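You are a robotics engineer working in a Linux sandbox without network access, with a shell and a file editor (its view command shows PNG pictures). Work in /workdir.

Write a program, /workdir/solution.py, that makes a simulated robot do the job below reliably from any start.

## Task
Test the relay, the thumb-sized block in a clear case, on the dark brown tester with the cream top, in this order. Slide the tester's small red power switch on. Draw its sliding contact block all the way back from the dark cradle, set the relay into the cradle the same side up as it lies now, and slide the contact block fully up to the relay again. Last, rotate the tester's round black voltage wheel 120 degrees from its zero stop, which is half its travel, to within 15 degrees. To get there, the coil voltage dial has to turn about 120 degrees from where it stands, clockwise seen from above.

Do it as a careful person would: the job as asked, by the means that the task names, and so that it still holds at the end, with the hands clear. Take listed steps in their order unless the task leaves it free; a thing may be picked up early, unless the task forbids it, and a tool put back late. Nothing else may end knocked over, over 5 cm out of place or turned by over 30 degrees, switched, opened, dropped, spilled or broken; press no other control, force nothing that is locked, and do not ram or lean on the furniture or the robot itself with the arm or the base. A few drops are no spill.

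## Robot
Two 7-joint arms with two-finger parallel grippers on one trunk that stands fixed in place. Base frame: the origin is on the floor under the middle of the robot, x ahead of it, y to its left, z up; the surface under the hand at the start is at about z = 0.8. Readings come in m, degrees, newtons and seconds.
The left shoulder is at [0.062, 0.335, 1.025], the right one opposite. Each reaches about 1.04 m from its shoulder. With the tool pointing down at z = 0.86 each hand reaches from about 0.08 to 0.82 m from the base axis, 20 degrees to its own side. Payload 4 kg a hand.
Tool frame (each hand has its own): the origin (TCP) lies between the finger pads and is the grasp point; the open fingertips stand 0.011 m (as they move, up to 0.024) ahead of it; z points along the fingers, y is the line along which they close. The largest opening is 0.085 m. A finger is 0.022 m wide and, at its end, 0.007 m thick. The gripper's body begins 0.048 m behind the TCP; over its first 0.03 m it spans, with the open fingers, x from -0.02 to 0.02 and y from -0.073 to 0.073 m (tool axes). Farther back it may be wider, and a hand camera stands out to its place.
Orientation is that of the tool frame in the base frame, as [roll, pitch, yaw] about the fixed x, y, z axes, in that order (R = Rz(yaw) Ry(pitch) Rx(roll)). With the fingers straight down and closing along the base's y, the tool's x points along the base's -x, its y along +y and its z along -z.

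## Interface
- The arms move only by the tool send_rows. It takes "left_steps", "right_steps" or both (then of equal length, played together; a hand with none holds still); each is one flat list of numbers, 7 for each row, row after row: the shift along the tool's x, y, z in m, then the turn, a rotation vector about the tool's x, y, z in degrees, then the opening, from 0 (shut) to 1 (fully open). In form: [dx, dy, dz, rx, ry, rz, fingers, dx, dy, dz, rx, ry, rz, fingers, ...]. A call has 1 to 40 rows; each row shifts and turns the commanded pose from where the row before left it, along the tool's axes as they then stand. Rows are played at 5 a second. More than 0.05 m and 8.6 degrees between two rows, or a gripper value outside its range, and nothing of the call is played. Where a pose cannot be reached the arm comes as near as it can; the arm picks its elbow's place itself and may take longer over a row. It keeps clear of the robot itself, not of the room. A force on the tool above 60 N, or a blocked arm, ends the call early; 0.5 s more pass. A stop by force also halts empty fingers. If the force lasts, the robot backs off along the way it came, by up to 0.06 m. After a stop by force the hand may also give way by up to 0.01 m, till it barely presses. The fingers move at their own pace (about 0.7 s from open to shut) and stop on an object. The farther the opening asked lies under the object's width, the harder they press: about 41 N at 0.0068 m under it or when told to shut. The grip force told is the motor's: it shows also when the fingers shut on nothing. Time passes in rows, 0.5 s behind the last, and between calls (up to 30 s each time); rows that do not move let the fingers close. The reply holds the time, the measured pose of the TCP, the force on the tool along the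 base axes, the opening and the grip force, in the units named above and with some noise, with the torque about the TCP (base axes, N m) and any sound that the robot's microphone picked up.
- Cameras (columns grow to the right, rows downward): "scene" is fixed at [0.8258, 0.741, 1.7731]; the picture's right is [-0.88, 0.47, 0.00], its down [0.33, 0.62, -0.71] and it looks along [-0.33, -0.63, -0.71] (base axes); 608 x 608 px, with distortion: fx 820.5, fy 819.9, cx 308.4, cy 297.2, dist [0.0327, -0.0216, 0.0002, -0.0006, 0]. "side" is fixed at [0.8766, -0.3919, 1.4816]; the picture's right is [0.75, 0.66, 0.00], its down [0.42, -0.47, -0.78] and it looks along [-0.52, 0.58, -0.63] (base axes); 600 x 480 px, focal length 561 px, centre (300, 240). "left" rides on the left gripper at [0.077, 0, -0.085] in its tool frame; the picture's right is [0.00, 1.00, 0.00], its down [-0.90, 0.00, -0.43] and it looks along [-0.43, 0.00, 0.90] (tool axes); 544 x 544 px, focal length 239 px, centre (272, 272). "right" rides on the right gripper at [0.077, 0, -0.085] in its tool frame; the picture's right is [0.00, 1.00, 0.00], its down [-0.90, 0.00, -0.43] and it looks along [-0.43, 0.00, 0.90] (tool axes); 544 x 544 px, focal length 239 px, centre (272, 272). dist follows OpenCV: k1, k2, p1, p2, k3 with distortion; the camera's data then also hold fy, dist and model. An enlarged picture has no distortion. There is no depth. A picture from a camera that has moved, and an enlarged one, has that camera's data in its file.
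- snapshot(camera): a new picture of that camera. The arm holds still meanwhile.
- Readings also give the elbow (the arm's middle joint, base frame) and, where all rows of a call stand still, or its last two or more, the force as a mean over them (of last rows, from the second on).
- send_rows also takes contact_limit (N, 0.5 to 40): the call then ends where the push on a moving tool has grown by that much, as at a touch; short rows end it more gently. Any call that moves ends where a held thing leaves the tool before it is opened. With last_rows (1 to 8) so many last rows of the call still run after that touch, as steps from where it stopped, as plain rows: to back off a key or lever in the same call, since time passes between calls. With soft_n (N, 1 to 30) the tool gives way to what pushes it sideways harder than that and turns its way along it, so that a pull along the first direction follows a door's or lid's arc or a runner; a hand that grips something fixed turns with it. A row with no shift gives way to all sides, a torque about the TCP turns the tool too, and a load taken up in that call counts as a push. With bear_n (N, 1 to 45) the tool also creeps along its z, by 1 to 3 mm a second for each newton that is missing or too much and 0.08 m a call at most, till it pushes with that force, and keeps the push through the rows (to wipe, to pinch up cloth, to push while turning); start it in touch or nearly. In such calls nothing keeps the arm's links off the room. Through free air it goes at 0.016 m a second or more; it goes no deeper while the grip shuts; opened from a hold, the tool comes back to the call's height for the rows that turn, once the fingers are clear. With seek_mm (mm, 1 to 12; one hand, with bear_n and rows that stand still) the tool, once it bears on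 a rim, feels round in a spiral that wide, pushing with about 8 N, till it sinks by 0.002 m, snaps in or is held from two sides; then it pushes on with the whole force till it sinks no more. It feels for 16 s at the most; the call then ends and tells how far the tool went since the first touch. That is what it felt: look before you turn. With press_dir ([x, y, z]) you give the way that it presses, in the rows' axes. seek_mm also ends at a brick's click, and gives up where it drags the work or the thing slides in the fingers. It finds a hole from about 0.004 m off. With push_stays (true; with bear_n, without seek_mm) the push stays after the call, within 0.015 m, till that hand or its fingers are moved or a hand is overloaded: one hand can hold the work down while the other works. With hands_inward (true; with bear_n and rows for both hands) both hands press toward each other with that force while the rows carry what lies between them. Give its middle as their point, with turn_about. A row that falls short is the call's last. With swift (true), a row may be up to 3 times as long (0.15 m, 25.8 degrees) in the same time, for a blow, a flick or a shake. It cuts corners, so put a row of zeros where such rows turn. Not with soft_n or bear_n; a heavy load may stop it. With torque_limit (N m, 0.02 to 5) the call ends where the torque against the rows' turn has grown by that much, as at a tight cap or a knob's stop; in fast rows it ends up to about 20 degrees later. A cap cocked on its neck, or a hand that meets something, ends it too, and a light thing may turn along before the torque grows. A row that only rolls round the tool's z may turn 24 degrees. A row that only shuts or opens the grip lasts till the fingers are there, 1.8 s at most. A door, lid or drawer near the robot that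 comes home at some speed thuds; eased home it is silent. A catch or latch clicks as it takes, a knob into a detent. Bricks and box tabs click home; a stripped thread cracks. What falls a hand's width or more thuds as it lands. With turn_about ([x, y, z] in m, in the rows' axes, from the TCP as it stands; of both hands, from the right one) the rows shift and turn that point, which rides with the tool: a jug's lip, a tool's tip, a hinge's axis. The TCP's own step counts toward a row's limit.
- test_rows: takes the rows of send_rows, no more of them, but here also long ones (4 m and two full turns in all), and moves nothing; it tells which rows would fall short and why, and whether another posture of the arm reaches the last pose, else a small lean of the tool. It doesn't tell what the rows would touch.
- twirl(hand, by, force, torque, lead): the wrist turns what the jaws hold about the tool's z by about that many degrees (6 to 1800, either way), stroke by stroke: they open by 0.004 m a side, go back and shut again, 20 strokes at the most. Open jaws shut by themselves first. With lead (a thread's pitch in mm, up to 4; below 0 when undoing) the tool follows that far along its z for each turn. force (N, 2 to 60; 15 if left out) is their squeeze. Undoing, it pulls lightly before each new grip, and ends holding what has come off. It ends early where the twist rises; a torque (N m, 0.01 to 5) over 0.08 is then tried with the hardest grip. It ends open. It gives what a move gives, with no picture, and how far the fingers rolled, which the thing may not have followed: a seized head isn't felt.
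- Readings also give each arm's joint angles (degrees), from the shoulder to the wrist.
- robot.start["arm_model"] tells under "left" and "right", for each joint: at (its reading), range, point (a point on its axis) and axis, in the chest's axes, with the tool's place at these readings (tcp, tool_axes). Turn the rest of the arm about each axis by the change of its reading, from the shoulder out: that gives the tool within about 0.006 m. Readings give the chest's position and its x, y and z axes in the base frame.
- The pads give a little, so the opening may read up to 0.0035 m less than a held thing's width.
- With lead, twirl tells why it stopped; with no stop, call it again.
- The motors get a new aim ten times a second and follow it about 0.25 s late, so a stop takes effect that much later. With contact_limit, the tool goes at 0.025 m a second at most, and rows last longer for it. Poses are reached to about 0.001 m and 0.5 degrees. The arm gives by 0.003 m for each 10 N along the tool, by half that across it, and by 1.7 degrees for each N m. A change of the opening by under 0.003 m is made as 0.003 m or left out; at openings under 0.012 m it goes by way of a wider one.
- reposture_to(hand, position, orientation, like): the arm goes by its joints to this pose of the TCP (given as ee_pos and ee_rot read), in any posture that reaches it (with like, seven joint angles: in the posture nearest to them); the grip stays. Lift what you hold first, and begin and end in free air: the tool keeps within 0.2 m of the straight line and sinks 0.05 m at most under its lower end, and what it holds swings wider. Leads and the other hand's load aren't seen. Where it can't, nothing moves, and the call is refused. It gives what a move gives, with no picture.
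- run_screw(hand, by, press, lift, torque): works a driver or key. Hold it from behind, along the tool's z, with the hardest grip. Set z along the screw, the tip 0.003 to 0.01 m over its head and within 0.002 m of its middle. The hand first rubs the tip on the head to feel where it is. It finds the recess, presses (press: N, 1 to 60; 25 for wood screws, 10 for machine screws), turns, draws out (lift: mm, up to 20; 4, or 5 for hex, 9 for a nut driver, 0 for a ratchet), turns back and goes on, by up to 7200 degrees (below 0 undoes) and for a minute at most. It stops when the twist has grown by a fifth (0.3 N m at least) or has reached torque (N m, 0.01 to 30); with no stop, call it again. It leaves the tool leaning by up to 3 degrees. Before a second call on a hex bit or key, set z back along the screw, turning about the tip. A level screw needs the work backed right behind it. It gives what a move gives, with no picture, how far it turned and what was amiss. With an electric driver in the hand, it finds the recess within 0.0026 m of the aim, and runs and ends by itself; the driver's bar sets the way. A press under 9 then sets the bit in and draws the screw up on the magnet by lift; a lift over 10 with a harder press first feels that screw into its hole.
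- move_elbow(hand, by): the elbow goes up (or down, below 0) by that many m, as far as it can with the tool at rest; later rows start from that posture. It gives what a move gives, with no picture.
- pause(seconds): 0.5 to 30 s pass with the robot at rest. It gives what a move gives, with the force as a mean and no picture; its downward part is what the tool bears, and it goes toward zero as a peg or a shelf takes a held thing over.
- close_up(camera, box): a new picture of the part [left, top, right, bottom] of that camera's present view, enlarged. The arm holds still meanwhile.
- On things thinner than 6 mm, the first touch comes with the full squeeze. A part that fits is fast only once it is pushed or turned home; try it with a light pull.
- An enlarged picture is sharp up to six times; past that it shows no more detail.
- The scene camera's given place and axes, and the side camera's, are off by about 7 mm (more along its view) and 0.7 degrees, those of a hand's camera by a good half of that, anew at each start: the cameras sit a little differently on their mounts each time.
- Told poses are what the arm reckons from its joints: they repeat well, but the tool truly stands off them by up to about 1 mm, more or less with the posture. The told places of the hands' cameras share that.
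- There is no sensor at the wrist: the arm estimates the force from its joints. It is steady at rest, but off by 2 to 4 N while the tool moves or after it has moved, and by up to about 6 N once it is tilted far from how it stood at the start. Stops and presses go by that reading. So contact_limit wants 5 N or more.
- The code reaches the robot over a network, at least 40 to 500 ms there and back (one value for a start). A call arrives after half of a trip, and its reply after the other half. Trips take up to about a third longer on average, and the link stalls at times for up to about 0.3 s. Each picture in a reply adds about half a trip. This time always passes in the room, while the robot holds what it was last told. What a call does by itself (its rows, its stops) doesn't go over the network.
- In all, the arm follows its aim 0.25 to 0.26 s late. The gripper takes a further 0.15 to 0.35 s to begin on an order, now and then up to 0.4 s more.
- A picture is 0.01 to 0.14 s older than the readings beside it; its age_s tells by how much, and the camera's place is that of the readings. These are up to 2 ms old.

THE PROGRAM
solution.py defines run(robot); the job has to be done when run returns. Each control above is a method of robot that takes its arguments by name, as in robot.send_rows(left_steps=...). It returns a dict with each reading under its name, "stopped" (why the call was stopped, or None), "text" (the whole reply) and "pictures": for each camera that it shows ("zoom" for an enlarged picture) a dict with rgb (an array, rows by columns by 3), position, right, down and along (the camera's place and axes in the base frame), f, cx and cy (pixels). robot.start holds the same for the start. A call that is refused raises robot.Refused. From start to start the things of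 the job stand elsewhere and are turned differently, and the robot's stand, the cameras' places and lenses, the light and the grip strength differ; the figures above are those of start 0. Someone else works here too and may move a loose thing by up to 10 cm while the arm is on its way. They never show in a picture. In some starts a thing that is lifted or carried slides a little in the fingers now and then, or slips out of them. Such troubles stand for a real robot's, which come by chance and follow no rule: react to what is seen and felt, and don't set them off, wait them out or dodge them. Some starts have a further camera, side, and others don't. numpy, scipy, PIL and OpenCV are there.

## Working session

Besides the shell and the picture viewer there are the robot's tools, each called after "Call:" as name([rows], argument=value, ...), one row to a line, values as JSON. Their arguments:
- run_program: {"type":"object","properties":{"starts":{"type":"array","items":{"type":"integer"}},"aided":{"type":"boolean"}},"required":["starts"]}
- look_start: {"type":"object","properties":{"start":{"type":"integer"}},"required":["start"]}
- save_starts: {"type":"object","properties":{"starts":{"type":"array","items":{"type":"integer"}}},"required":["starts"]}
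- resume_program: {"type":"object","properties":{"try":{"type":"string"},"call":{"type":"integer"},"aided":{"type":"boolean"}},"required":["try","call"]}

Start 0 reads:
clock: 0.0
left_ee_pos: [0.3232, 0.1927, 1.1911]
left_ee_rot: [-180.0, 0.1, 180.0]
left_contact_force: [0.0, 0.0, 0.0]
left_wrist_torque: [0.0, 0.0, 0.0]
left_width: 0.0853
left_gripper_force: 0.1
left_joint angles: [23.3, -1.6, -3.9, 81.5, -0.1, 100.1, 152.8]
left_elbow: [0.051, 0.3397, 1.4451]
right_ee_pos: [0.355, -0.1255, 1.113]
right_ee_rot: [180.0, 0.1, 180.0]
right_contact_force: [0.0, 0.0, 0.0]
right_wrist_torque: [0.0, 0.0, 0.0]
right_width: 0.0853
right_gripper_force: 0.1
right_joint angles: [12.3, 7.5, -25.9, 87.0, 3.3, 86.2, 141.8]
right_elbow: [0.112, -0.3249, 1.4419]
chest position: [0.0, 0.0001, 1.0247]
chest axes: [[1.0, 0.0, 0.0], [0.0, 1.0, 0.0], [0.0, 0.0, 1.0]]
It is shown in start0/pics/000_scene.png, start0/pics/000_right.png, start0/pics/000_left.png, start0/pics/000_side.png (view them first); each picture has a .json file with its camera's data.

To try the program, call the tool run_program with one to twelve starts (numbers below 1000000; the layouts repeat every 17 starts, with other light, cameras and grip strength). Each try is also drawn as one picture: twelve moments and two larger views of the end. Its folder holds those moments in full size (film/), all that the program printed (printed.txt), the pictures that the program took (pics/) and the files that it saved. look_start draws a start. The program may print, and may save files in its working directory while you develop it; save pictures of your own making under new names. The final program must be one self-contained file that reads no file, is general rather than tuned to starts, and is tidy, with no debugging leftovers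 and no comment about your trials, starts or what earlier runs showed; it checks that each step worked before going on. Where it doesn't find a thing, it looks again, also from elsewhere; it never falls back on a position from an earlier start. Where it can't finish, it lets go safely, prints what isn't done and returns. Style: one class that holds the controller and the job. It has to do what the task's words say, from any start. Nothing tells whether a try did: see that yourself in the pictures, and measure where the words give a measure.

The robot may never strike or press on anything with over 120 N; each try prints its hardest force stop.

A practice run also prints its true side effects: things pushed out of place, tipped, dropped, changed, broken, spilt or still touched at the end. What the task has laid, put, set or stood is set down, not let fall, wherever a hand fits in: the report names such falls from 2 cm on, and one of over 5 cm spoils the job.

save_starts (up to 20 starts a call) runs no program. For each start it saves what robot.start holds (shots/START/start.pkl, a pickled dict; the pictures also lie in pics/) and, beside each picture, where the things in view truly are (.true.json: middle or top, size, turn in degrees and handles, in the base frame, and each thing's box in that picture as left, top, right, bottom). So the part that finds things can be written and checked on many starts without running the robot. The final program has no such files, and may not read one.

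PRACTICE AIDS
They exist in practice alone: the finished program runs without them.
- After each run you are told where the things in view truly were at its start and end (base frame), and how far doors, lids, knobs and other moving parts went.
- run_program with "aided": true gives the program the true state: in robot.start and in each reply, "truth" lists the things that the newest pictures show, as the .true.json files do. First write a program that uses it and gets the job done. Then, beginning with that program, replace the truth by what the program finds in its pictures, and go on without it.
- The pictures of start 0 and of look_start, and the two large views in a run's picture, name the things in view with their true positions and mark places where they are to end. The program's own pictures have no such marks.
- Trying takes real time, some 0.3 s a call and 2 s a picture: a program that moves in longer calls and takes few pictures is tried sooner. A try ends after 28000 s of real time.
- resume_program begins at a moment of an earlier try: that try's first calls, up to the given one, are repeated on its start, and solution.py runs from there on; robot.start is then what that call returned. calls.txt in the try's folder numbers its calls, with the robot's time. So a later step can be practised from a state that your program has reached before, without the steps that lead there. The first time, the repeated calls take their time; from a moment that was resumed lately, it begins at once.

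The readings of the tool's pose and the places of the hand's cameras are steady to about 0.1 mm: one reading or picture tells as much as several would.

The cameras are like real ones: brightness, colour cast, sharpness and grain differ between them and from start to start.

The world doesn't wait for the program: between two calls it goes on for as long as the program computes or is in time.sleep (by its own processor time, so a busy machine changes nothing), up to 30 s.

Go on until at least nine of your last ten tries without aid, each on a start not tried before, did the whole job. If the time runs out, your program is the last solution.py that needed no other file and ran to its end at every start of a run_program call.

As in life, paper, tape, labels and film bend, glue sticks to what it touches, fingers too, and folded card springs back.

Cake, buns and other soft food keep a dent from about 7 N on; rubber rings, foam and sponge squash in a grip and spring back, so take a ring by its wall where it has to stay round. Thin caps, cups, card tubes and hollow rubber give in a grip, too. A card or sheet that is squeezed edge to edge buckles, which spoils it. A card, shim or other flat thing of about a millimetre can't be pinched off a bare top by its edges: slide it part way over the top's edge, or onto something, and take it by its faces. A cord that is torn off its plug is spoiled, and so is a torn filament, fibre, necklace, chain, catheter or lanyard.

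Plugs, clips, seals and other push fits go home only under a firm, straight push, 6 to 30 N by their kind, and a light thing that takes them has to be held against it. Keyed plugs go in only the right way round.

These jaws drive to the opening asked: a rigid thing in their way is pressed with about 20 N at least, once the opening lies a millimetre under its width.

```bash
cd /workdir; ls -laR . | head -60; cat start0/pics/*.json; nproc; free -g; python3 -c "import cv2, scipy, numpy; print(cv2.__version__, scipy.__version__, numpy.__version__)"
```

```text
.:
total 16
drwxr-xr-x  4 agent agent 4096 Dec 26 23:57 .
drwxr-xr-x 22 root  root  4096 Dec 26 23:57 ..
drwxr-xr-x  2 agent agent 4096 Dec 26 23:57 pics
drwxr-xr-x  3 agent agent 4096 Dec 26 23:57 start0

./pics:
total 8
drwxr-xr-x 2 agent agent 4096 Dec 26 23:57 .
drwxr-xr-x 4 agent agent 4096 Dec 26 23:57 ..

./start0:
total 12
drwxr-xr-x 3 agent agent 4096 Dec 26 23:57 .
drwxr-xr-x 4 agent agent 4096 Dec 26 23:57 ..
drwxr-xr-x 2 agent agent 4096 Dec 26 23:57 pics

./start0/pics:
total 1900
drwxr-xr-x 2 agent agent   4096 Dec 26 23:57 .
drwxr-xr-x 3 agent agent   4096 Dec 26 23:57 ..
-rw-r--r-- 1 agent agent    196 Jan  1  1970 000_left.json
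-rw-r--r-- 1 agent agent 465804 Jan  1  1970 000_left.png
-rw-r--r-- 1 agent agent    197 Jan  1  1970 000_right.json
-rw-r--r-- 1 agent agent 453846 Jan  1  1970 000_right.png
-rw-r--r-- 1 agent agent    275 Jan  1  1970 000_scene.json
-rw-r--r-- 1 agent agent 534385 Jan  1  1970 000_scene.png
-rw-r--r-- 1 agent agent    198 Jan  1  1970 000_side.json
-rw-r--r-- 1 agent agent 462166 Jan  1  1970 000_side.png
{"position": [0.2465, 0.1916, 1.2764], "right": [0.0014, 1.0, 0.0006], "down": [0.9024, -0.0015, 0.4309], "along": [0.4309, -0.0001, -0.9024], "f": 238.9, "cx": 272.0, "cy": 272.0, "age_s": 0.032}{"position": [0.2787, -0.1249, 1.1983], "right": [0.0017, 1.0, 0.0002], "down": [0.9017, -0.0017, 0.4324], "along": [0.4324, -0.0005, -0.9017], "f": 238.9, "cx": 272.0, "cy": 272.0, "age_s": 0.051}{"position": [0.8258, 0.741, 1.7731], "right": [-0.8845, 0.4665, 0.0], "down": [0.3296, 0.6249, -0.7077], "along": [-0.3301, -0.626, -0.7065], "f": 820.5, "cx": 308.4, "cy": 297.2, "fy": 819.9, "dist": [0.0327, -0.0216, 0.0002, -0.0006, 0], "model": "radial", "age_s": 0.022}{"position": [0.8766, -0.3919, 1.4816], "right": [0.7475, 0.6642, 0.0], "down": [0.4172, -0.4695, -0.7781], "along": [-0.5169, 0.5817, -0.6281], "f": 561.1, "cx": 300.0, "cy": 240.0, "age_s": 0.029}2
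               total        used        free      shared  buff/cache   available
Mem:               3           0           3           0           0           3
Swap:              0           0           0
4.12.0 1.16.1 2.3.5
```

View /workdir/start0/pics/000_scene.png

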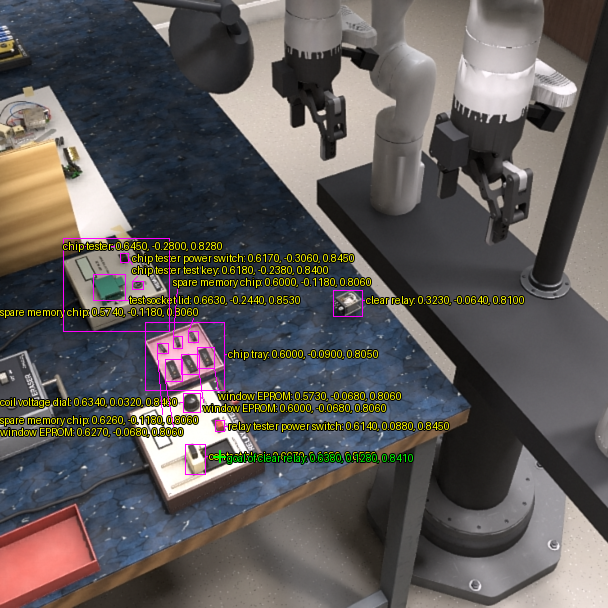

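View /workdir/start0/pics/000_right.png

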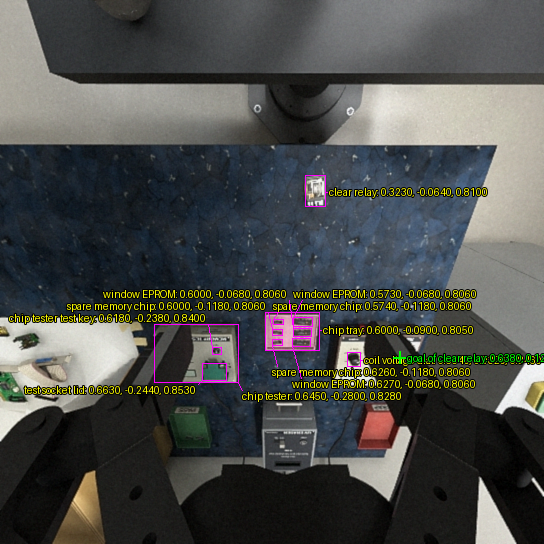

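View /workdir/start0/pics/000_left.png

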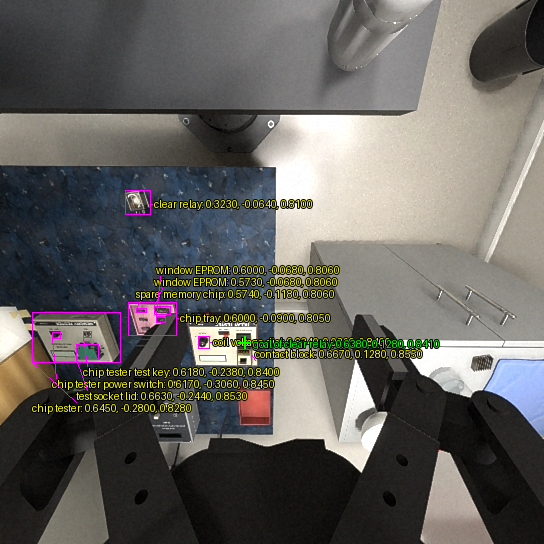

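View /workdir/start0/pics/000_side.png

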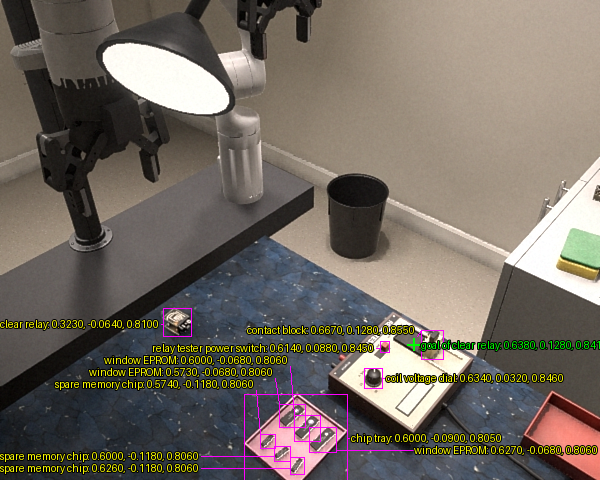

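Call:
save_starts(starts=[0,1,2,3,4,5,6,7,8,9,10,11,12,13,14,15,16])

```text
shots/0: start.pkl, pics/000_scene.true.json, pics/000_right.true.json, pics/000_left.true.json, pics/000_side.true.json
shots/1: start.pkl, pics/000_scene.true.json, pics/000_right.true.json, pics/000_left.true.json, pics/000_side.true.json
shots/2: start.pkl, pics/000_scene.true.json, pics/000_right.true.json, pics/000_left.true.json, pics/000_side.true.json
shots/3: start.pkl, pics/000_scene.true.json, pics/000_right.true.json, pics/000_left.true.json, pics/000_side.true.json
shots/4: start.pkl, pics/000_scene.true.json, pics/000_right.true.json, pics/000_left.true.json, pics/000_side.true.json
shots/5: start.pkl, pics/000_scene.true.json, pics/000_right.true.json, pics/000_left.true.json, pics/000_side.true.json
shots/6: start.pkl, pics/000_scene.true.json, pics/000_right.true.json, pics/000_left.true.json, pics/000_side.true.json
shots/7: start.pkl, pics/000_scene.true.json, pics/000_right.true.json, pics/000_left.true.json, pics/000_side.true.json
shots/8: start.pkl, pics/000_scene.true.json, pics/000_right.true.json, pics/000_left.true.json, pics/000_side.true.json
shots/9: start.pkl, pics/000_scene.true.json, pics/000_right.true.json, pics/000_left.true.json, pics/000_side.true.json
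shots/10: start.pkl, pics/000_scene.true.json, pics/000_right.true.json, pics/000_left.true.json, pics/000_side.true.json
shots/11: start.pkl, pics/000_scene.true.json, pics/000_right.true.json, pics/000_left.true.json, pics/000_side.true.json
shots/12: start.pkl, pics/000_scene.true.json, pics/000_right.true.json, pics/000_left.true.json, pics/000_side.true.json
shots/13: start.pkl, pics/000_scene.true.json, pics/000_right.true.json, pics/000_left.true.json, pics/000_side.true.json
shots/14: start.pkl, pics/000_scene.true.json, pics/000_right.true.json, pics/000_left.true.json, pics/000_side.true.json
shots/15: start.pkl, pics/000_scene.true.json, pics/000_right.true.json, pics/000_left.true.json, pics/000_side.true.json
shots/16: start.pkl, pics/000_scene.true.json, pics/000_right.true.json, pics/000_left.true.json, pics/000_side.true.json
```

```bash
cd /workdir; ls shots/0 shots/0/pics; cat shots/0/pics/000_scene.true.json; echo; python3 -c "
import pickle
s=pickle.load(open('shots/0/start.pkl','rb'))
for k,v in s.items():
    if k!='pictures': print(k,':',v)
for k,v in s['pictures'].items(): print(k,{a:(b if a!='rgb' else b.shape) for a,b in v.items()})
"
```

```text
shots/0:
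pics
start.pkl

shots/0/pics:
000_left.json
000_left.png
000_left.true.json
000_right.json
000_right.png
000_right.true.json
000_scene.json
000_scene.png
000_scene.true.json
000_side.json
000_side.png
000_side.true.json
{"time_s": 0.0, "things": [{"name": "relay tester power switch", "centre": [0.614, 0.088, 0.845], "handles": [[0.614, 0.088, 0.846]], "moves": "slides", "axis": [0.0, -1.0, 0.0], "now": 0.0, "shut_open": [0.0, 0.012], "box": [215, 420, 224, 431]}, {"name": "contact block", "centre": [0.667, 0.128, 0.855], "handles": [[0.667, 0.128, 0.872]], "moves": "slides", "axis": [-1.0, 0.0, 0.0], "now": 0.0195, "shut_open": [0.0, 0.02], "box": [185, 444, 205, 474]}, {"name": "clear relay", "centre": [0.323, -0.064, 0.81], "size": [0.026, 0.04, 0.021], "yaw": -83.0, "tilt": 0, "foot_top_z": [0.8, 0.821], "box": [333, 290, 362, 316]}, {"name": "relay cradle", "top": [0.638, 0.128, 0.841], "size": [0.031, 0.046], "yaw": -90.0}, {"name": "coil voltage dial", "centre": [0.634, 0.032, 0.846], "handles": [[0.634, 0.032, 0.849]], "moves": "turns", "axis": [0.0, 0.0, -1.0], "pivot": [0.634, 0.032, 0.838], "now": 0.0, "shut_open": [0.0, 240.0], "box": [183, 393, 200, 412]}, {"name": "spare memory chip", "centre": [0.574, -0.118, 0.806], "size": [0.02, 0.008, 0.007], "yaw": -90.0, "tilt": 0, "foot_top_z": [0.802, 0.809], "box": [188, 331, 198, 342]}, {"name": "window EPROM", "centre": [0.573, -0.068, 0.806], "size": [0.036, 0.015, 0.007], "yaw": -94.0, "tilt": 0, "foot_top_z": [0.802, 0.809], "box": [197, 347, 214, 368]}, {"name": "spare memory chip", "centre": [0.6, -0.118, 0.806], "size": [0.02, 0.008, 0.007], "yaw": -98.0, "tilt": 0, "foot_top_z": [0.802, 0.809], "box": [173, 336, 182, 348]}, {"name": "chip tester test key", "centre": [0.618, -0.238, 0.84], "handles": [[0.618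, -0.238, 0.841]], "moves": "slides", "axis": [0.0, 0.0, -1.0], "now": -0.0, "shut_open": [0.0, 0.002], "box": [132, 281, 143, 289]}, {"name": "window EPROM", "centre": [0.6, -0.068, 0.806], "size": [0.036, 0.015, 0.007], "yaw": -89.0, "tilt": 0, "foot_top_z": [0.802, 0.809], "box": [181, 354, 199, 374]}, {"name": "chip tray", "centre": [0.6, -0.09, 0.805], "size": [0.104, 0.09, 0.01], "yaw": -90.0, "tilt": 0, "foot_top_z": [0.8, 0.81], "box": [145, 322, 224, 390]}, {"name": "spare memory chip", "centre": [0.626, -0.118, 0.806], "size": [0.02, 0.008, 0.007], "yaw": -82.0, "tilt": 0, "foot_top_z": [0.802, 0.809], "box": [157, 343, 168, 353]}, {"name": "window EPROM", "centre": [0.627, -0.068, 0.806], "size": [0.036, 0.015, 0.007], "yaw": -94.0, "tilt": 0, "foot_top_z": [0.802, 0.809], "box": [165, 359, 182, 381]}, {"name": "chip tester power switch", "centre": [0.617, -0.306, 0.845], "handles": [[0.617, -0.306, 0.846]], "moves": "slides", "axis": [0.0, -1.0, 0.0], "now": 0.0, "shut_open": [0.0, 0.012], "box": [120, 253, 128, 262]}, {"name": "test socket lid", "centre": [0.663, -0.244, 0.853], "handles": [[0.642, -0.244, 0.853]], "moves": "turns", "axis": [0.0, 1.0, 0.0], "pivot": [0.68, -0.244, 0.853], "now": -0.0, "shut_open": [0.0, 105.0], "box": [93, 274, 125, 300]}, {"name": "chip tester", "centre": [0.645, -0.28, 0.828], "size": [0.15, 0.13, 0.056], "yaw": -90.0, "tilt": 0, "foot_top_z": [0.8, 0.856], "box": [63, 238, 169, 331]}]}
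stopped : None
text : clock: 0.0
left_ee_pos: [0.3232, 0.1927, 1.1911]
left_ee_rot: [-180.0, 0.1, 180.0]
left_contact_force: [0.0, 0.0, 0.0]
left_wrist_torque: [0.0, 0.0, 0.0]
left_width: 0.0853
left_gripper_force: 0.1
left_joint angles: [23.3, -1.6, -3.9, 81.5, -0.1, 100.1, 152.8]
left_elbow: [0.051, 0.3397, 1.4451]
right_ee_pos: [0.355, -0.1255, 1.113]
right_ee_rot: [180.0, 0.1, 180.0]
right_contact_force: [0.0, 0.0, 0.0]
right_wrist_torque: [0.0, 0.0, 0.0]
right_width: 0.0853
right_gripper_force: 0.1
right_joint angles: [12.3, 7.5, -25.9, 87.0, 3.3, 86.2, 141.8]
right_elbow: [0.112, -0.3249, 1.4419]
chest position: [0.0, 0.0001, 1.0247]
chest axes: [[1.0, 0.0, 0.0], [0.0, 1.0, 0.0], [0.0, 0.0, 1.0]]
clock : 0.0
left_ee_pos : [0.3232, 0.1927, 1.1911]
left_ee_rot : [-180.0, 0.1, 180.0]
left_contact_force : [0.0, 0.0, 0.0]
left_wrist_torque : [0.0, 0.0, 0.0]
left_width : 0.0853
left_gripper_force : 0.1
left_joint angles : [23.3, -1.6, -3.9, 81.5, -0.1, 100.1, 152.8]
left_elbow : [0.051, 0.3397, 1.4451]
right_ee_pos : [0.355, -0.1255, 1.113]
right_ee_rot : [180.0, 0.1, 180.0]
right_contact_force : [0.0, 0.0, 0.0]
right_wrist_torque : [0.0, 0.0, 0.0]
right_width : 0.0853
right_gripper_force : 0.1
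right_joint angles : [12.3, 7.5, -25.9, 87.0, 3.3, 86.2, 141.8]
right_elbow : [0.112, -0.3249, 1.4419]
chest position : [0.0, 0.0001, 1.0247]
chest axes : [[1.0, 0.0, 0.0], [0.0, 1.0, 0.0], [0.0, 0.0, 1.0]]
arm_model : {'left': {'at': [23.28, -1.62, -3.9, 81.49, -0.07, 100.09, 152.84], 'range': [[-175.0, 175.0], [-126.0, 126.0], [-175.0, 175.0], [2.0, 145.0], [-175.0, 175.0], [-117.0, 117.0], [-175.0, 175.0]], 'point': [[0.06, 0.33, -0.1284], [0.0621, 0.3349, 0.0], [0.0592, 0.3431, 0.2103], [0.0508, 0.3398, 0.4206], [0.2304, 0.2404, 0.4572], [0.3231, 0.1925, 0.4758], [0.3231, 0.1924, 0.3084]], 'axis': [[0.0, 0.0, -1.0], [0.3952, 0.9186, 0.0], [-0.026, 0.0112, 0.9996], [0.4568, 0.8896, 0.0019], [0.8756, -0.45, 0.1758], [0.457, 0.8895, 0.0007], [0.0009, 0.0003, -1.0]], 'slides': [False, False, False, False, False, False, False], 'tcp': [0.3233, 0.1925, 0.1663], 'tool_axes': [[-1.0, 0.0005, -0.0009], [0.0005, 1.0, 0.0003], [0.0009, 0.0003, -1.0]]}, 'right': {'at': [12.32, 7.45, -25.85, 86.99, 3.34, 86.22, 141.76], 'range': [[-175.0, 175.0], [-126.0, 126.0], [-175.0, 175.0], [2.0, 145.0], [-175.0, 175.0], [-117.0, 117.0], [-175.0, 175.0]], 'point': [[0.06, -0.33, -0.1284], [0.0611, -0.3353, 0.0], [0.0892, -0.3357, 0.2086], [0.1119, -0.3248, 0.4176], [0.2715, -0.1912, 0.4045], [0.3544, -0.1257, 0.3976], [0.3547, -0.1257, 0.2302]], 'axis': [[0.0, 0.0, 1.0], [-0.2133, 0.977, 0.0], [-0.1267, -0.0277, -0.9916], [-0.6144, 0.787, 0.0566], [-0.7844, -0.6169, 0.0646], [-0.6183, 0.7859, -0.0016], [-0.002, 0.0004, 1.0]], 'slides': [False, False, False, False, False, False, False], 'tcp': [0.355, -0.1257, 0.0881], 'tool_axes': [[-1.0, 0.0008, -0.002], [0.0008, 1.0, -0.0004], [0.002, -0.0004, -1.0]]}}
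scene {'position': array([0.8258, 0.741 , 1.7731]), 'right': array([-0.8845,  0.4665,  0.    ]), 'down': array([ 0.3296,  0.6249, -0.7077]), 'along': array([-0.3301, -0.626 , -0.7065]), 'f': 820.5, 'cx': 308.4, 'cy': 297.2, 'fy': 819.9, 'dist': array([ 0.0327, -0.0216,  0.0002, -0.0006,  0.    ]), 'model': 'radial', 'age_s': 0.022, 'rgb': (608, 608, 3)}
right {'position': array([ 0.2787, -0.1249,  1.1983]), 'right': array([1.7e-03, 1.0e+00, 2.0e-04]), 'down': array([ 0.9017, -0.0017,  0.4324]), 'along': array([ 4.324e-01, -5.000e-04, -9.017e-01]), 'f': 238.9, 'cx': 272.0, 'cy': 272.0, 'age_s': 0.051, 'rgb': (544, 544, 3)}
left {'position': array([0.2465, 0.1916, 1.2764]), 'right': array([1.4e-03, 1.0e+00, 6.0e-04]), 'down': array([ 0.9024, -0.0015,  0.4309]), 'along': array([ 4.309e-01, -1.000e-04, -9.024e-01]), 'f': 238.9, 'cx': 272.0, 'cy': 272.0, 'age_s': 0.032, 'rgb': (544, 544, 3)}
side {'position': array([ 0.8766, -0.3919,  1.4816]), 'right': array([0.7475, 0.6642, 0.    ]), 'down': array([ 0.4172, -0.4695, -0.7781]), 'along': array([-0.5169,  0.5817, -0.6281]), 'f': 561.1, 'cx': 300.0, 'cy': 240.0, 'age_s': 0.029, 'rgb': (480, 600, 3)}
```

```bash
cd /workdir; cat > tools_truth.py <<'E'
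import json,glob,pickle,sys
def truth(s):
    d={}
    for f in sorted(glob.glob(f'shots/{s}/pics/*.true.json')):
        for t in json.load(open(f))['things']:
            d.setdefault(t['name'],t)
    return d
if __name__=='__main__':
  for s in map(int,sys.argv[1:]):
    d=truth(s); st=pickle.load(open(f'shots/{s}/start.pkl','rb'))
    print('---',s,list(st['pictures']),st['left_ee_pos'],st['right_ee_pos'],st['chest position'],st['pictures']['scene']['position'])
    for n in ['relay tester power switch','contact block','clear relay','relay cradle','coil voltage dial']:
        t=dict(d.get(n,{})); 
        for k in ['box','name','moves','handles','tilt']: t.pop(k,None)
        print('  ',n,t)
    print('   other',[ (n,t.get('centre')) for n,t in d.items() if n not in ['relay tester power switch','contact block','clear relay','relay cradle','coil voltage dial','spare memory chip','window EPROM','test socket lid','chip tester test key']])
E
python3 tools_truth.py $(seq 0 16)
```

```text
--- 0 ['scene', 'right', 'left', 'side'] [0.3232, 0.1927, 1.1911] [0.355, -0.1255, 1.113] [0.0, 0.0001, 1.0247] [0.8258 0.741  1.7731]
   relay tester power switch {'centre': [0.614, 0.088, 0.845], 'axis': [0.0, -1.0, 0.0], 'now': 0.0, 'shut_open': [0.0, 0.012]}
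   contact block {'centre': [0.667, 0.128, 0.855], 'axis': [-1.0, 0.0, 0.0], 'now': 0.0195, 'shut_open': [0.0, 0.02]}
   clear relay {'centre': [0.323, -0.064, 0.81], 'size': [0.026, 0.04, 0.021], 'yaw': -83.0, 'foot_top_z': [0.8, 0.821]}
   relay cradle {'top': [0.638, 0.128, 0.841], 'size': [0.031, 0.046], 'yaw': -90.0}
   coil voltage dial {'centre': [0.634, 0.032, 0.846], 'axis': [0.0, 0.0, -1.0], 'pivot': [0.634, 0.032, 0.838], 'now': 0.0, 'shut_open': [0.0, 240.0]}
   other [('chip tray', [0.6, -0.09, 0.805]), ('chip tester power switch', [0.617, -0.306, 0.845]), ('chip tester', [0.645, -0.28, 0.828])]
--- 1 ['scene', 'right', 'left', 'side'] [0.3902, 0.2432, 1.1622] [0.5178, -0.1658, 1.0761] [0.0, -0.0001, 1.0249] [0.8444 0.7477 1.7058]
   relay tester power switch {'centre': [0.564, 0.088, 0.845], 'axis': [0.0, -1.0, 0.0], 'now': 0.0, 'shut_open': [0.0, 0.012]}
   contact block {'centre': [0.617, 0.128, 0.855], 'axis': [-1.0, 0.0, 0.0], 'now': 0.0195, 'shut_open': [0.0, 0.02]}
   clear relay {'centre': [0.294, 0.049, 0.81], 'size': [0.026, 0.04, 0.021], 'yaw': 170.0, 'foot_top_z': [0.8, 0.821]}
   relay cradle {'top': [0.588, 0.128, 0.841], 'size': [0.031, 0.046], 'yaw': -90.0}
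   coil voltage dial {'centre': [0.584, 0.032, 0.846], 'axis': [0.0, 0.0, -1.0], 'pivot': [0.584, 0.032, 0.838], 'now': 0.0, 'shut_open': [0.0, 240.0]}
   other [('chip tester power switch', [0.567, -0.306, 0.845]), ('chip tray', [0.55, -0.09, 0.805]), ('chip tester', [0.595, -0.28, 0.828])]
--- 2 ['scene', 'right', 'left', 'side'] [0.4176, 0.1916, 1.1293] [0.4991, -0.2146, 1.1166] [0.0, 0.0001, 1.0247] [ 0.7979 -0.342   1.5494]
   relay tester power switch {'centre': [0.564, 0.088, 0.845], 'axis': [0.0, -1.0, 0.0], 'now': 0.0, 'shut_open': [0.0, 0.012]}
   contact block {'centre': [0.617, 0.128, 0.855], 'axis': [-1.0, 0.0, 0.0], 'now': 0.0195, 'shut_open': [0.0, 0.02]}
   clear relay {'centre': [0.419, -0.161, 0.81], 'size': [0.026, 0.04, 0.021], 'yaw': 166.0, 'foot_top_z': [0.8, 0.821]}
   relay cradle {'top': [0.588, 0.128, 0.841], 'size': [0.031, 0.046], 'yaw': -90.0}
   coil voltage dial {'centre': [0.584, 0.032, 0.846], 'axis': [0.0, 0.0, -1.0], 'pivot': [0.584, 0.032, 0.838], 'now': 0.0, 'shut_open': [0.0, 240.0]}
   other [('chip tester power switch', [0.567, -0.306, 0.845]), ('chip tester', [0.595, -0.28, 0.828]), ('sprung relay contacts', [0.606, 0.127, 0.852]), ('chip tray', [0.55, -0.09, 0.805])]
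--- 3 ['scene', 'right', 'left', 'side'] [0.4066, 0.2145, 1.1554] [0.3577, -0.1157, 1.1739] [0.0001, -0.0002, 1.0248] [ 1.0103 -0.1929  1.5046]
   relay tester power switch {'centre': [0.619, 0.108, 0.845], 'axis': [0.71, -0.71, 0.0], 'now': 0.0, 'shut_open': [0.0, 0.012]}
   contact block {'centre': [0.628, 0.173, 0.855], 'axis': [-0.71, -0.71, 0.0], 'now': 0.0195, 'shut_open': [0.0, 0.02]}
   clear relay {'centre': [0.514, -0.176, 0.81], 'size': [0.026, 0.04, 0.021], 'yaw': 10.0, 'foot_top_z': [0.8, 0.821]}
   relay cradle {'top': [0.608, 0.153, 0.841], 'size': [0.031, 0.046], 'yaw': -45.0}
   coil voltage dial {'centre': [0.673, 0.082, 0.846], 'axis': [0.0, 0.0, -1.0], 'pivot': [0.673, 0.082, 0.838], 'now': 0.0, 'shut_open': [0.0, 240.0]}
   other [('sprung relay contacts', [0.621, 0.165, 0.852]), ('relay tester', [0.646, 0.123, 0.822]), ('sponge', [0.424, 0.495, 0.836])]
--- 4 ['scene', 'right', 'left', 'side'] [0.3922, 0.2404, 1.1261] [0.516, -0.1707, 1.0763] [-0.0, 0.0, 1.0249] [0.8999 0.2542 1.5375]
   relay tester power switch {'centre': [0.564, 0.088, 0.845], 'axis': [0.0, -1.0, 0.0], 'now': 0.0, 'shut_open': [0.0, 0.012]}
   contact block {'centre': [0.617, 0.128, 0.855], 'axis': [-1.0, 0.0, 0.0], 'now': 0.0195, 'shut_open': [0.0, 0.02]}
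   clear relay {'centre': [0.28, 0.101, 0.81], 'size': [0.026, 0.04, 0.021], 'yaw': 153.0, 'foot_top_z': [0.8, 0.821]}
   relay cradle {'top': [0.588, 0.128, 0.841], 'size': [0.031, 0.046], 'yaw': -90.0}
   coil voltage dial {'centre': [0.584, 0.032, 0.846], 'axis': [0.0, 0.0, -1.0], 'pivot': [0.584, 0.032, 0.838], 'now': 0.0, 'shut_open': [0.0, 240.0]}
   other [('chip tester power switch', [0.567, -0.306, 0.845]), ('chip tray', [0.55, -0.09, 0.805]), ('chip tester', [0.595, -0.28, 0.828])]
--- 5 ['scene', 'right', 'left', 'side'] [0.382, 0.2556, 1.1624] [0.5738, -0.1593, 1.0761] [0.0001, 0.0, 1.0247] [0.6525 0.5016 1.5316]
   relay tester power switch {'centre': [0.564, 0.088, 0.845], 'axis': [0.0, -1.0, 0.0], 'now': 0.0, 'shut_open': [0.0, 0.012]}
   contact block {'centre': [0.617, 0.128, 0.855], 'axis': [-1.0, 0.0, 0.0], 'now': 0.0195, 'shut_open': [0.0, 0.02]}
   clear relay {'centre': [0.335, -0.002, 0.81], 'size': [0.026, 0.04, 0.021], 'yaw': 137.0, 'foot_top_z': [0.8, 0.821]}
   relay cradle {'top': [0.588, 0.128, 0.841], 'size': [0.031, 0.046], 'yaw': -90.0}
   coil voltage dial {'centre': [0.584, 0.032, 0.846], 'axis': [0.0, 0.0, -1.0], 'pivot': [0.584, 0.032, 0.838], 'now': 0.0, 'shut_open': [0.0, 240.0]}
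   other [('chip tester power switch', [0.567, -0.306, 0.845]), ('chip tester', [0.595, -0.28, 0.828]), ('chip tray', [0.55, -0.09, 0.805])]
--- 6 ['scene', 'right', 'left', 'side'] [0.4162, 0.195, 1.1402] [0.5112, -0.1825, 1.1276] [-0.0002, -0.0, 1.0247] [0.7799 0.322  1.5701]
   relay tester power switch {'centre': [0.564, 0.088, 0.845], 'axis': [0.0, -1.0, 0.0], 'now': 0.0, 'shut_open': [0.0, 0.012]}
   contact block {'centre': [0.617, 0.128, 0.855], 'axis': [-1.0, 0.0, 0.0], 'now': 0.0195, 'shut_open': [0.0, 0.02]}
   clear relay {'centre': [0.326, -0.05, 0.81], 'size': [0.026, 0.04, 0.021], 'yaw': -83.0, 'foot_top_z': [0.8, 0.821]}
   relay cradle {'top': [0.588, 0.128, 0.841], 'size': [0.031, 0.046], 'yaw': -90.0}
   coil voltage dial {'centre': [0.584, 0.032, 0.846], 'axis': [0.0, 0.0, -1.0], 'pivot': [0.584, 0.032, 0.838], 'now': 0.0, 'shut_open': [0.0, 240.0]}
   other [('chip tester power switch', [0.567, -0.306, 0.845]), ('chip tester', [0.595, -0.28, 0.828]), ('chip tray', [0.55, -0.09, 0.805])]
--- 7 ['scene', 'right', 'left', 'side'] [0.3975, 0.2317, 1.1755] [0.586, -0.1859, 1.076] [-0.0, -0.0001, 1.0248] [0.3941 0.5752 1.4645]
   relay tester power switch {'centre': [0.564, 0.088, 0.845], 'axis': [0.0, -1.0, 0.0], 'now': 0.0, 'shut_open': [0.0, 0.012]}
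   contact block {'centre': [0.617, 0.128, 0.855], 'axis': [-1.0, 0.0, 0.0], 'now': 0.0195, 'shut_open': [0.0, 0.02]}
   clear relay {'centre': [0.414, 0.064, 0.81], 'size': [0.026, 0.04, 0.021], 'yaw': -104.0, 'foot_top_z': [0.8, 0.821]}
   relay cradle {'top': [0.588, 0.128, 0.841], 'size': [0.031, 0.046], 'yaw': -90.0}
   coil voltage dial {'centre': [0.584, 0.032, 0.846], 'axis': [0.0, 0.0, -1.0], 'pivot': [0.584, 0.032, 0.838], 'now': 0.0, 'shut_open': [0.0, 240.0]}
   other [('chip tester power switch', [0.567, -0.306, 0.845]), ('chip tester', [0.595, -0.28, 0.828]), ('chip tray', [0.55, -0.09, 0.805])]
--- 8 ['scene', 'right', 'left', 'side'] [0.3361, 0.1692, 1.1934] [0.5199, -0.1571, 1.0762] [-0.0001, -0.0001, 1.0247] [0.6842 0.4631 1.5264]
   relay tester power switch {'centre': [0.564, 0.088, 0.845], 'axis': [0.0, -1.0, 0.0], 'now': 0.0, 'shut_open': [0.0, 0.012]}
   contact block {'centre': [0.617, 0.128, 0.855], 'axis': [-1.0, 0.0, 0.0], 'now': 0.0195, 'shut_open': [0.0, 0.02]}
   clear relay {'centre': [0.255, -0.021, 0.81], 'size': [0.026, 0.04, 0.021], 'yaw': -39.0, 'foot_top_z': [0.8, 0.821]}
   relay cradle {'top': [0.588, 0.128, 0.841], 'size': [0.031, 0.046], 'yaw': -90.0}
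   coil voltage dial {'centre': [0.584, 0.032, 0.846], 'axis': [0.0, 0.0, -1.0], 'pivot': [0.584, 0.032, 0.838], 'now': 0.0, 'shut_open': [0.0, 240.0]}
   other [('chip tester power switch', [0.567, -0.306, 0.845]), ('chip tray', [0.55, -0.09, 0.805]), ('chip tester', [0.595, -0.28, 0.828])]
--- 9 ['scene', 'right', 'left', 'side'] [0.3925, 0.2397, 1.1354] [0.5193, -0.1601, 1.1012] [-0.0002, 0.0, 1.0247] [0.5151 0.6782 1.3584]
   relay tester power switch {'centre': [0.514, 0.138, 0.845], 'axis': [0.0, -1.0, 0.0], 'now': 0.0, 'shut_open': [0.0, 0.012]}
   contact block {'centre': [0.567, 0.178, 0.855], 'axis': [-1.0, 0.0, 0.0], 'now': 0.0195, 'shut_open': [0.0, 0.02]}
   clear relay {'centre': [0.266, -0.072, 0.81], 'size': [0.026, 0.04, 0.021], 'yaw': 11.0, 'foot_top_z': [0.8, 0.821]}
   relay cradle {'top': [0.538, 0.178, 0.841], 'size': [0.031, 0.046], 'yaw': -90.0}
   coil voltage dial {'centre': [0.534, 0.082, 0.846], 'axis': [0.0, 0.0, -1.0], 'pivot': [0.534, 0.082, 0.838], 'now': 0.0, 'shut_open': [0.0, 240.0]}
   other [('chip tester power switch', [0.517, -0.256, 0.845]), ('chip tester', [0.545, -0.23, 0.828]), ('chip tray', [0.5, -0.04, 0.805])]
--- 10 ['scene', 'right', 'left', 'side'] [0.4005, 0.2278, 1.1779] [0.5355, -0.0906, 1.0761] [0.0003, -0.0, 1.0248] [0.7944 0.5559 1.3929]
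   relay tester power switch {'centre': [0.564, 0.138, 0.845], 'axis': [0.0, -1.0, 0.0], 'now': 0.0, 'shut_open': [0.0, 0.012]}
   contact block {'centre': [0.617, 0.178, 0.855], 'axis': [-1.0, 0.0, 0.0], 'now': 0.0195, 'shut_open': [0.0, 0.02]}
   clear relay {'centre': [0.445, -0.103, 0.81], 'size': [0.026, 0.04, 0.021], 'yaw': -51.0, 'foot_top_z': [0.8, 0.821]}
   relay cradle {'top': [0.588, 0.178, 0.841], 'size': [0.031, 0.046], 'yaw': -90.0}
   coil voltage dial {'centre': [0.584, 0.082, 0.846], 'axis': [0.0, 0.0, -1.0], 'pivot': [0.584, 0.082, 0.838], 'now': 0.0, 'shut_open': [0.0, 240.0]}
   other [('chip tray', [0.55, -0.04, 0.805]), ('chip tester power switch', [0.567, -0.256, 0.845]), ('chip tester', [0.595, -0.23, 0.828])]
--- 11 ['scene', 'right', 'left', 'side'] [0.4715, 0.2687, 1.0972] [0.3502, -0.1367, 1.206] [0.0001, 0.0001, 1.0246] [0.9543 0.3464 1.5766]
   relay tester power switch {'centre': [0.614, 0.088, 0.845], 'axis': [0.0, -1.0, 0.0], 'now': 0.0, 'shut_open': [0.0, 0.012]}
   contact block {'centre': [0.667, 0.128, 0.855], 'axis': [-1.0, 0.0, 0.0], 'now': 0.0195, 'shut_open': [0.0, 0.02]}
   clear relay {'centre': [0.337, -0.137, 0.81], 'size': [0.026, 0.04, 0.021], 'yaw': 110.0, 'foot_top_z': [0.8, 0.821]}
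   relay cradle {'top': [0.638, 0.128, 0.841], 'size': [0.031, 0.046], 'yaw': -90.0}
   coil voltage dial {'centre': [0.634, 0.032, 0.846], 'axis': [0.0, 0.0, -1.0], 'pivot': [0.634, 0.032, 0.838], 'now': 0.0, 'shut_open': [0.0, 240.0]}
   other [('sprung relay contacts', [0.656, 0.127, 0.852]), ('relay tester', [0.644, 0.08, 0.822]), ('sponge', [0.75, 0.5, 0.836])]
--- 12 ['scene', 'right', 'left', 'side'] [0.4186, 0.1892, 1.1367] [0.5099, -0.187, 1.0759] [0.0001, -0.0002, 1.0249] [ 0.8112 -0.2289  1.6031]
   relay tester power switch {'centre': [0.564, 0.088, 0.845], 'axis': [0.0, -1.0, 0.0], 'now': 0.0, 'shut_open': [0.0, 0.012]}
   contact block {'centre': [0.617, 0.128, 0.855], 'axis': [-1.0, 0.0, 0.0], 'now': 0.0195, 'shut_open': [0.0, 0.02]}
   clear relay {'centre': [0.326, 0.093, 0.81], 'size': [0.026, 0.04, 0.021], 'yaw': 112.0, 'foot_top_z': [0.8, 0.821]}
   relay cradle {'top': [0.588, 0.128, 0.841], 'size': [0.031, 0.046], 'yaw': -90.0}
   coil voltage dial {'centre': [0.584, 0.032, 0.846], 'axis': [0.0, 0.0, -1.0], 'pivot': [0.584, 0.032, 0.838], 'now': 0.0, 'shut_open': [0.0, 240.0]}
   other [('chip tester power switch', [0.567, -0.306, 0.845]), ('chip tester', [0.595, -0.28, 0.828]), ('chip tray', [0.55, -0.09, 0.805])]
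--- 13 ['scene', 'right', 'left', 'side'] [0.3343, 0.1737, 1.1761] [0.6052, -0.1633, 1.0762] [0.0001, 0.0001, 1.0247] [0.8204 0.402  1.5307]
   relay tester power switch {'centre': [0.564, 0.088, 0.845], 'axis': [0.0, -1.0, 0.0], 'now': 0.0, 'shut_open': [0.0, 0.012]}
   contact block {'centre': [0.617, 0.128, 0.855], 'axis': [-1.0, 0.0, 0.0], 'now': 0.0195, 'shut_open': [0.0, 0.02]}
   clear relay {'centre': [0.33, -0.135, 0.81], 'size': [0.026, 0.04, 0.021], 'yaw': 154.0, 'foot_top_z': [0.8, 0.821]}
   relay cradle {'top': [0.588, 0.128, 0.841], 'size': [0.031, 0.046], 'yaw': -90.0}
   coil voltage dial {'centre': [0.584, 0.032, 0.846], 'axis': [0.0, 0.0, -1.0], 'pivot': [0.584, 0.032, 0.838], 'now': 0.0, 'shut_open': [0.0, 240.0]}
   other [('chip tester power switch', [0.567, -0.306, 0.845]), ('chip tester', [0.595, -0.28, 0.828]), ('UV eraser power switch', [0.806, -0.106, 0.879]), ('chip tray', [0.55, -0.09, 0.805])]
--- 14 ['scene', 'right', 'left', 'side'] [0.4062, 0.215, 1.1118] [0.3668, -0.0829, 1.0758] [0.0001, -0.0001, 1.0248] [ 0.824  -0.2228  1.5739]
   relay tester power switch {'centre': [0.564, 0.088, 0.845], 'axis': [0.0, -1.0, 0.0], 'now': 0.0, 'shut_open': [0.0, 0.012]}
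   contact block {'centre': [0.617, 0.128, 0.855], 'axis': [-1.0, 0.0, 0.0], 'now': 0.0195, 'shut_open': [0.0, 0.02]}
   clear relay {'centre': [0.266, -0.009, 0.81], 'size': [0.026, 0.04, 0.021], 'yaw': -54.0, 'foot_top_z': [0.8, 0.821]}
   relay cradle {'top': [0.588, 0.128, 0.841], 'size': [0.031, 0.046], 'yaw': -90.0}
   coil voltage dial {'centre': [0.584, 0.032, 0.846], 'axis': [0.0, 0.0, -1.0], 'pivot': [0.584, 0.032, 0.838], 'now': 0.0, 'shut_open': [0.0, 240.0]}
   other [('chip tray', [0.55, -0.09, 0.805]), ('sprung relay contacts', [0.606, 0.127, 0.852]), ('relay tester', [0.594, 0.08, 0.822])]
--- 15 ['scene', 'right', 'left', 'side'] [0.3954, 0.234, 1.1067] [0.6119, -0.1713, 1.0762] [-0.0001, -0.0001, 1.0247] [ 0.5228 -0.572   1.3519]
   relay tester power switch {'centre': [0.564, 0.088, 0.845], 'axis': [0.0, -1.0, 0.0], 'now': 0.0, 'shut_open': [0.0, 0.012]}
   contact block {'centre': [0.617, 0.128, 0.855], 'axis': [-1.0, 0.0, 0.0], 'now': 0.0195, 'shut_open': [0.0, 0.02]}
   clear relay {'centre': [0.402, 0.033, 0.81], 'size': [0.026, 0.04, 0.021], 'yaw': -126.0, 'foot_top_z': [0.8, 0.821]}
   relay cradle {'top': [0.588, 0.128, 0.841], 'size': [0.031, 0.046], 'yaw': -90.0}
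   coil voltage dial {'centre': [0.584, 0.032, 0.846], 'axis': [0.0, 0.0, -1.0], 'pivot': [0.584, 0.032, 0.838], 'now': 0.0, 'shut_open': [0.0, 240.0]}
   other [('chip tester power switch', [0.567, -0.306, 0.845]), ('chip tester', [0.595, -0.28, 0.828]), ('UV eraser power switch', [0.806, -0.106, 0.879]), ('chip tray', [0.55, -0.09, 0.805])]
--- 16 ['scene', 'right', 'left', 'side'] [0.3203, 0.1976, 1.1932] [0.3498, -0.1391, 1.0764] [0.0001, -0.0, 1.0247] [0.6096 0.6153 1.4005]
   relay tester power switch {'centre': [0.564, 0.088, 0.845], 'axis': [0.0, -1.0, 0.0], 'now': 0.0, 'shut_open': [0.0, 0.012]}
   contact block {'centre': [0.617, 0.128, 0.855], 'axis': [-1.0, 0.0, 0.0], 'now': 0.0195, 'shut_open': [0.0, 0.02]}
   clear relay {'centre': [0.282, 0.038, 0.81], 'size': [0.026, 0.04, 0.021], 'yaw': -61.0, 'foot_top_z': [0.8, 0.821]}
   relay cradle {'top': [0.588, 0.128, 0.841], 'size': [0.031, 0.046], 'yaw': -90.0}
   coil voltage dial {'centre': [0.584, 0.032, 0.846], 'axis': [0.0, 0.0, -1.0], 'pivot': [0.584, 0.032, 0.838], 'now': 0.0, 'shut_open': [0.0, 240.0]}
   other [('chip tray', [0.55, -0.09, 0.805]), ('chip tester power switch', [0.567, -0.306, 0.845]), ('chip tester', [0.595, -0.28, 0.828])]
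```

```bash
cd /workdir; mkdir -p v; cat > mont.py <<'E'
import pickle,sys,cv2,numpy as np
cam=sys.argv[1]; out=sys.argv[2]; ims=[]
for s in sys.argv[3:]:
    st=pickle.load(open(f'shots/{s}/start.pkl','rb'))
    if cam not in st['pictures']: continue
    im=cv2.resize(st['pictures'][cam]['rgb'][:,:,::-1].copy(),(500,500),interpolation=cv2.INTER_AREA)
    cv2.putText(im,s,(5,25),0,0.9,(0,255,255),2); ims.append(im)
while len(ims)%3: ims.append(np.zeros_like(ims[0]))
cv2.imwrite(out,np.vstack([np.hstack(ims[i:i+3]) for i in range(0,len(ims),3)]))
E
python3 mont.py scene v/a.png 0 1 2 3 4 5 6 7 8; python3 mont.py scene v/b.png 9 10 11 12 13 14 15 16
```

```text
(no output)
```

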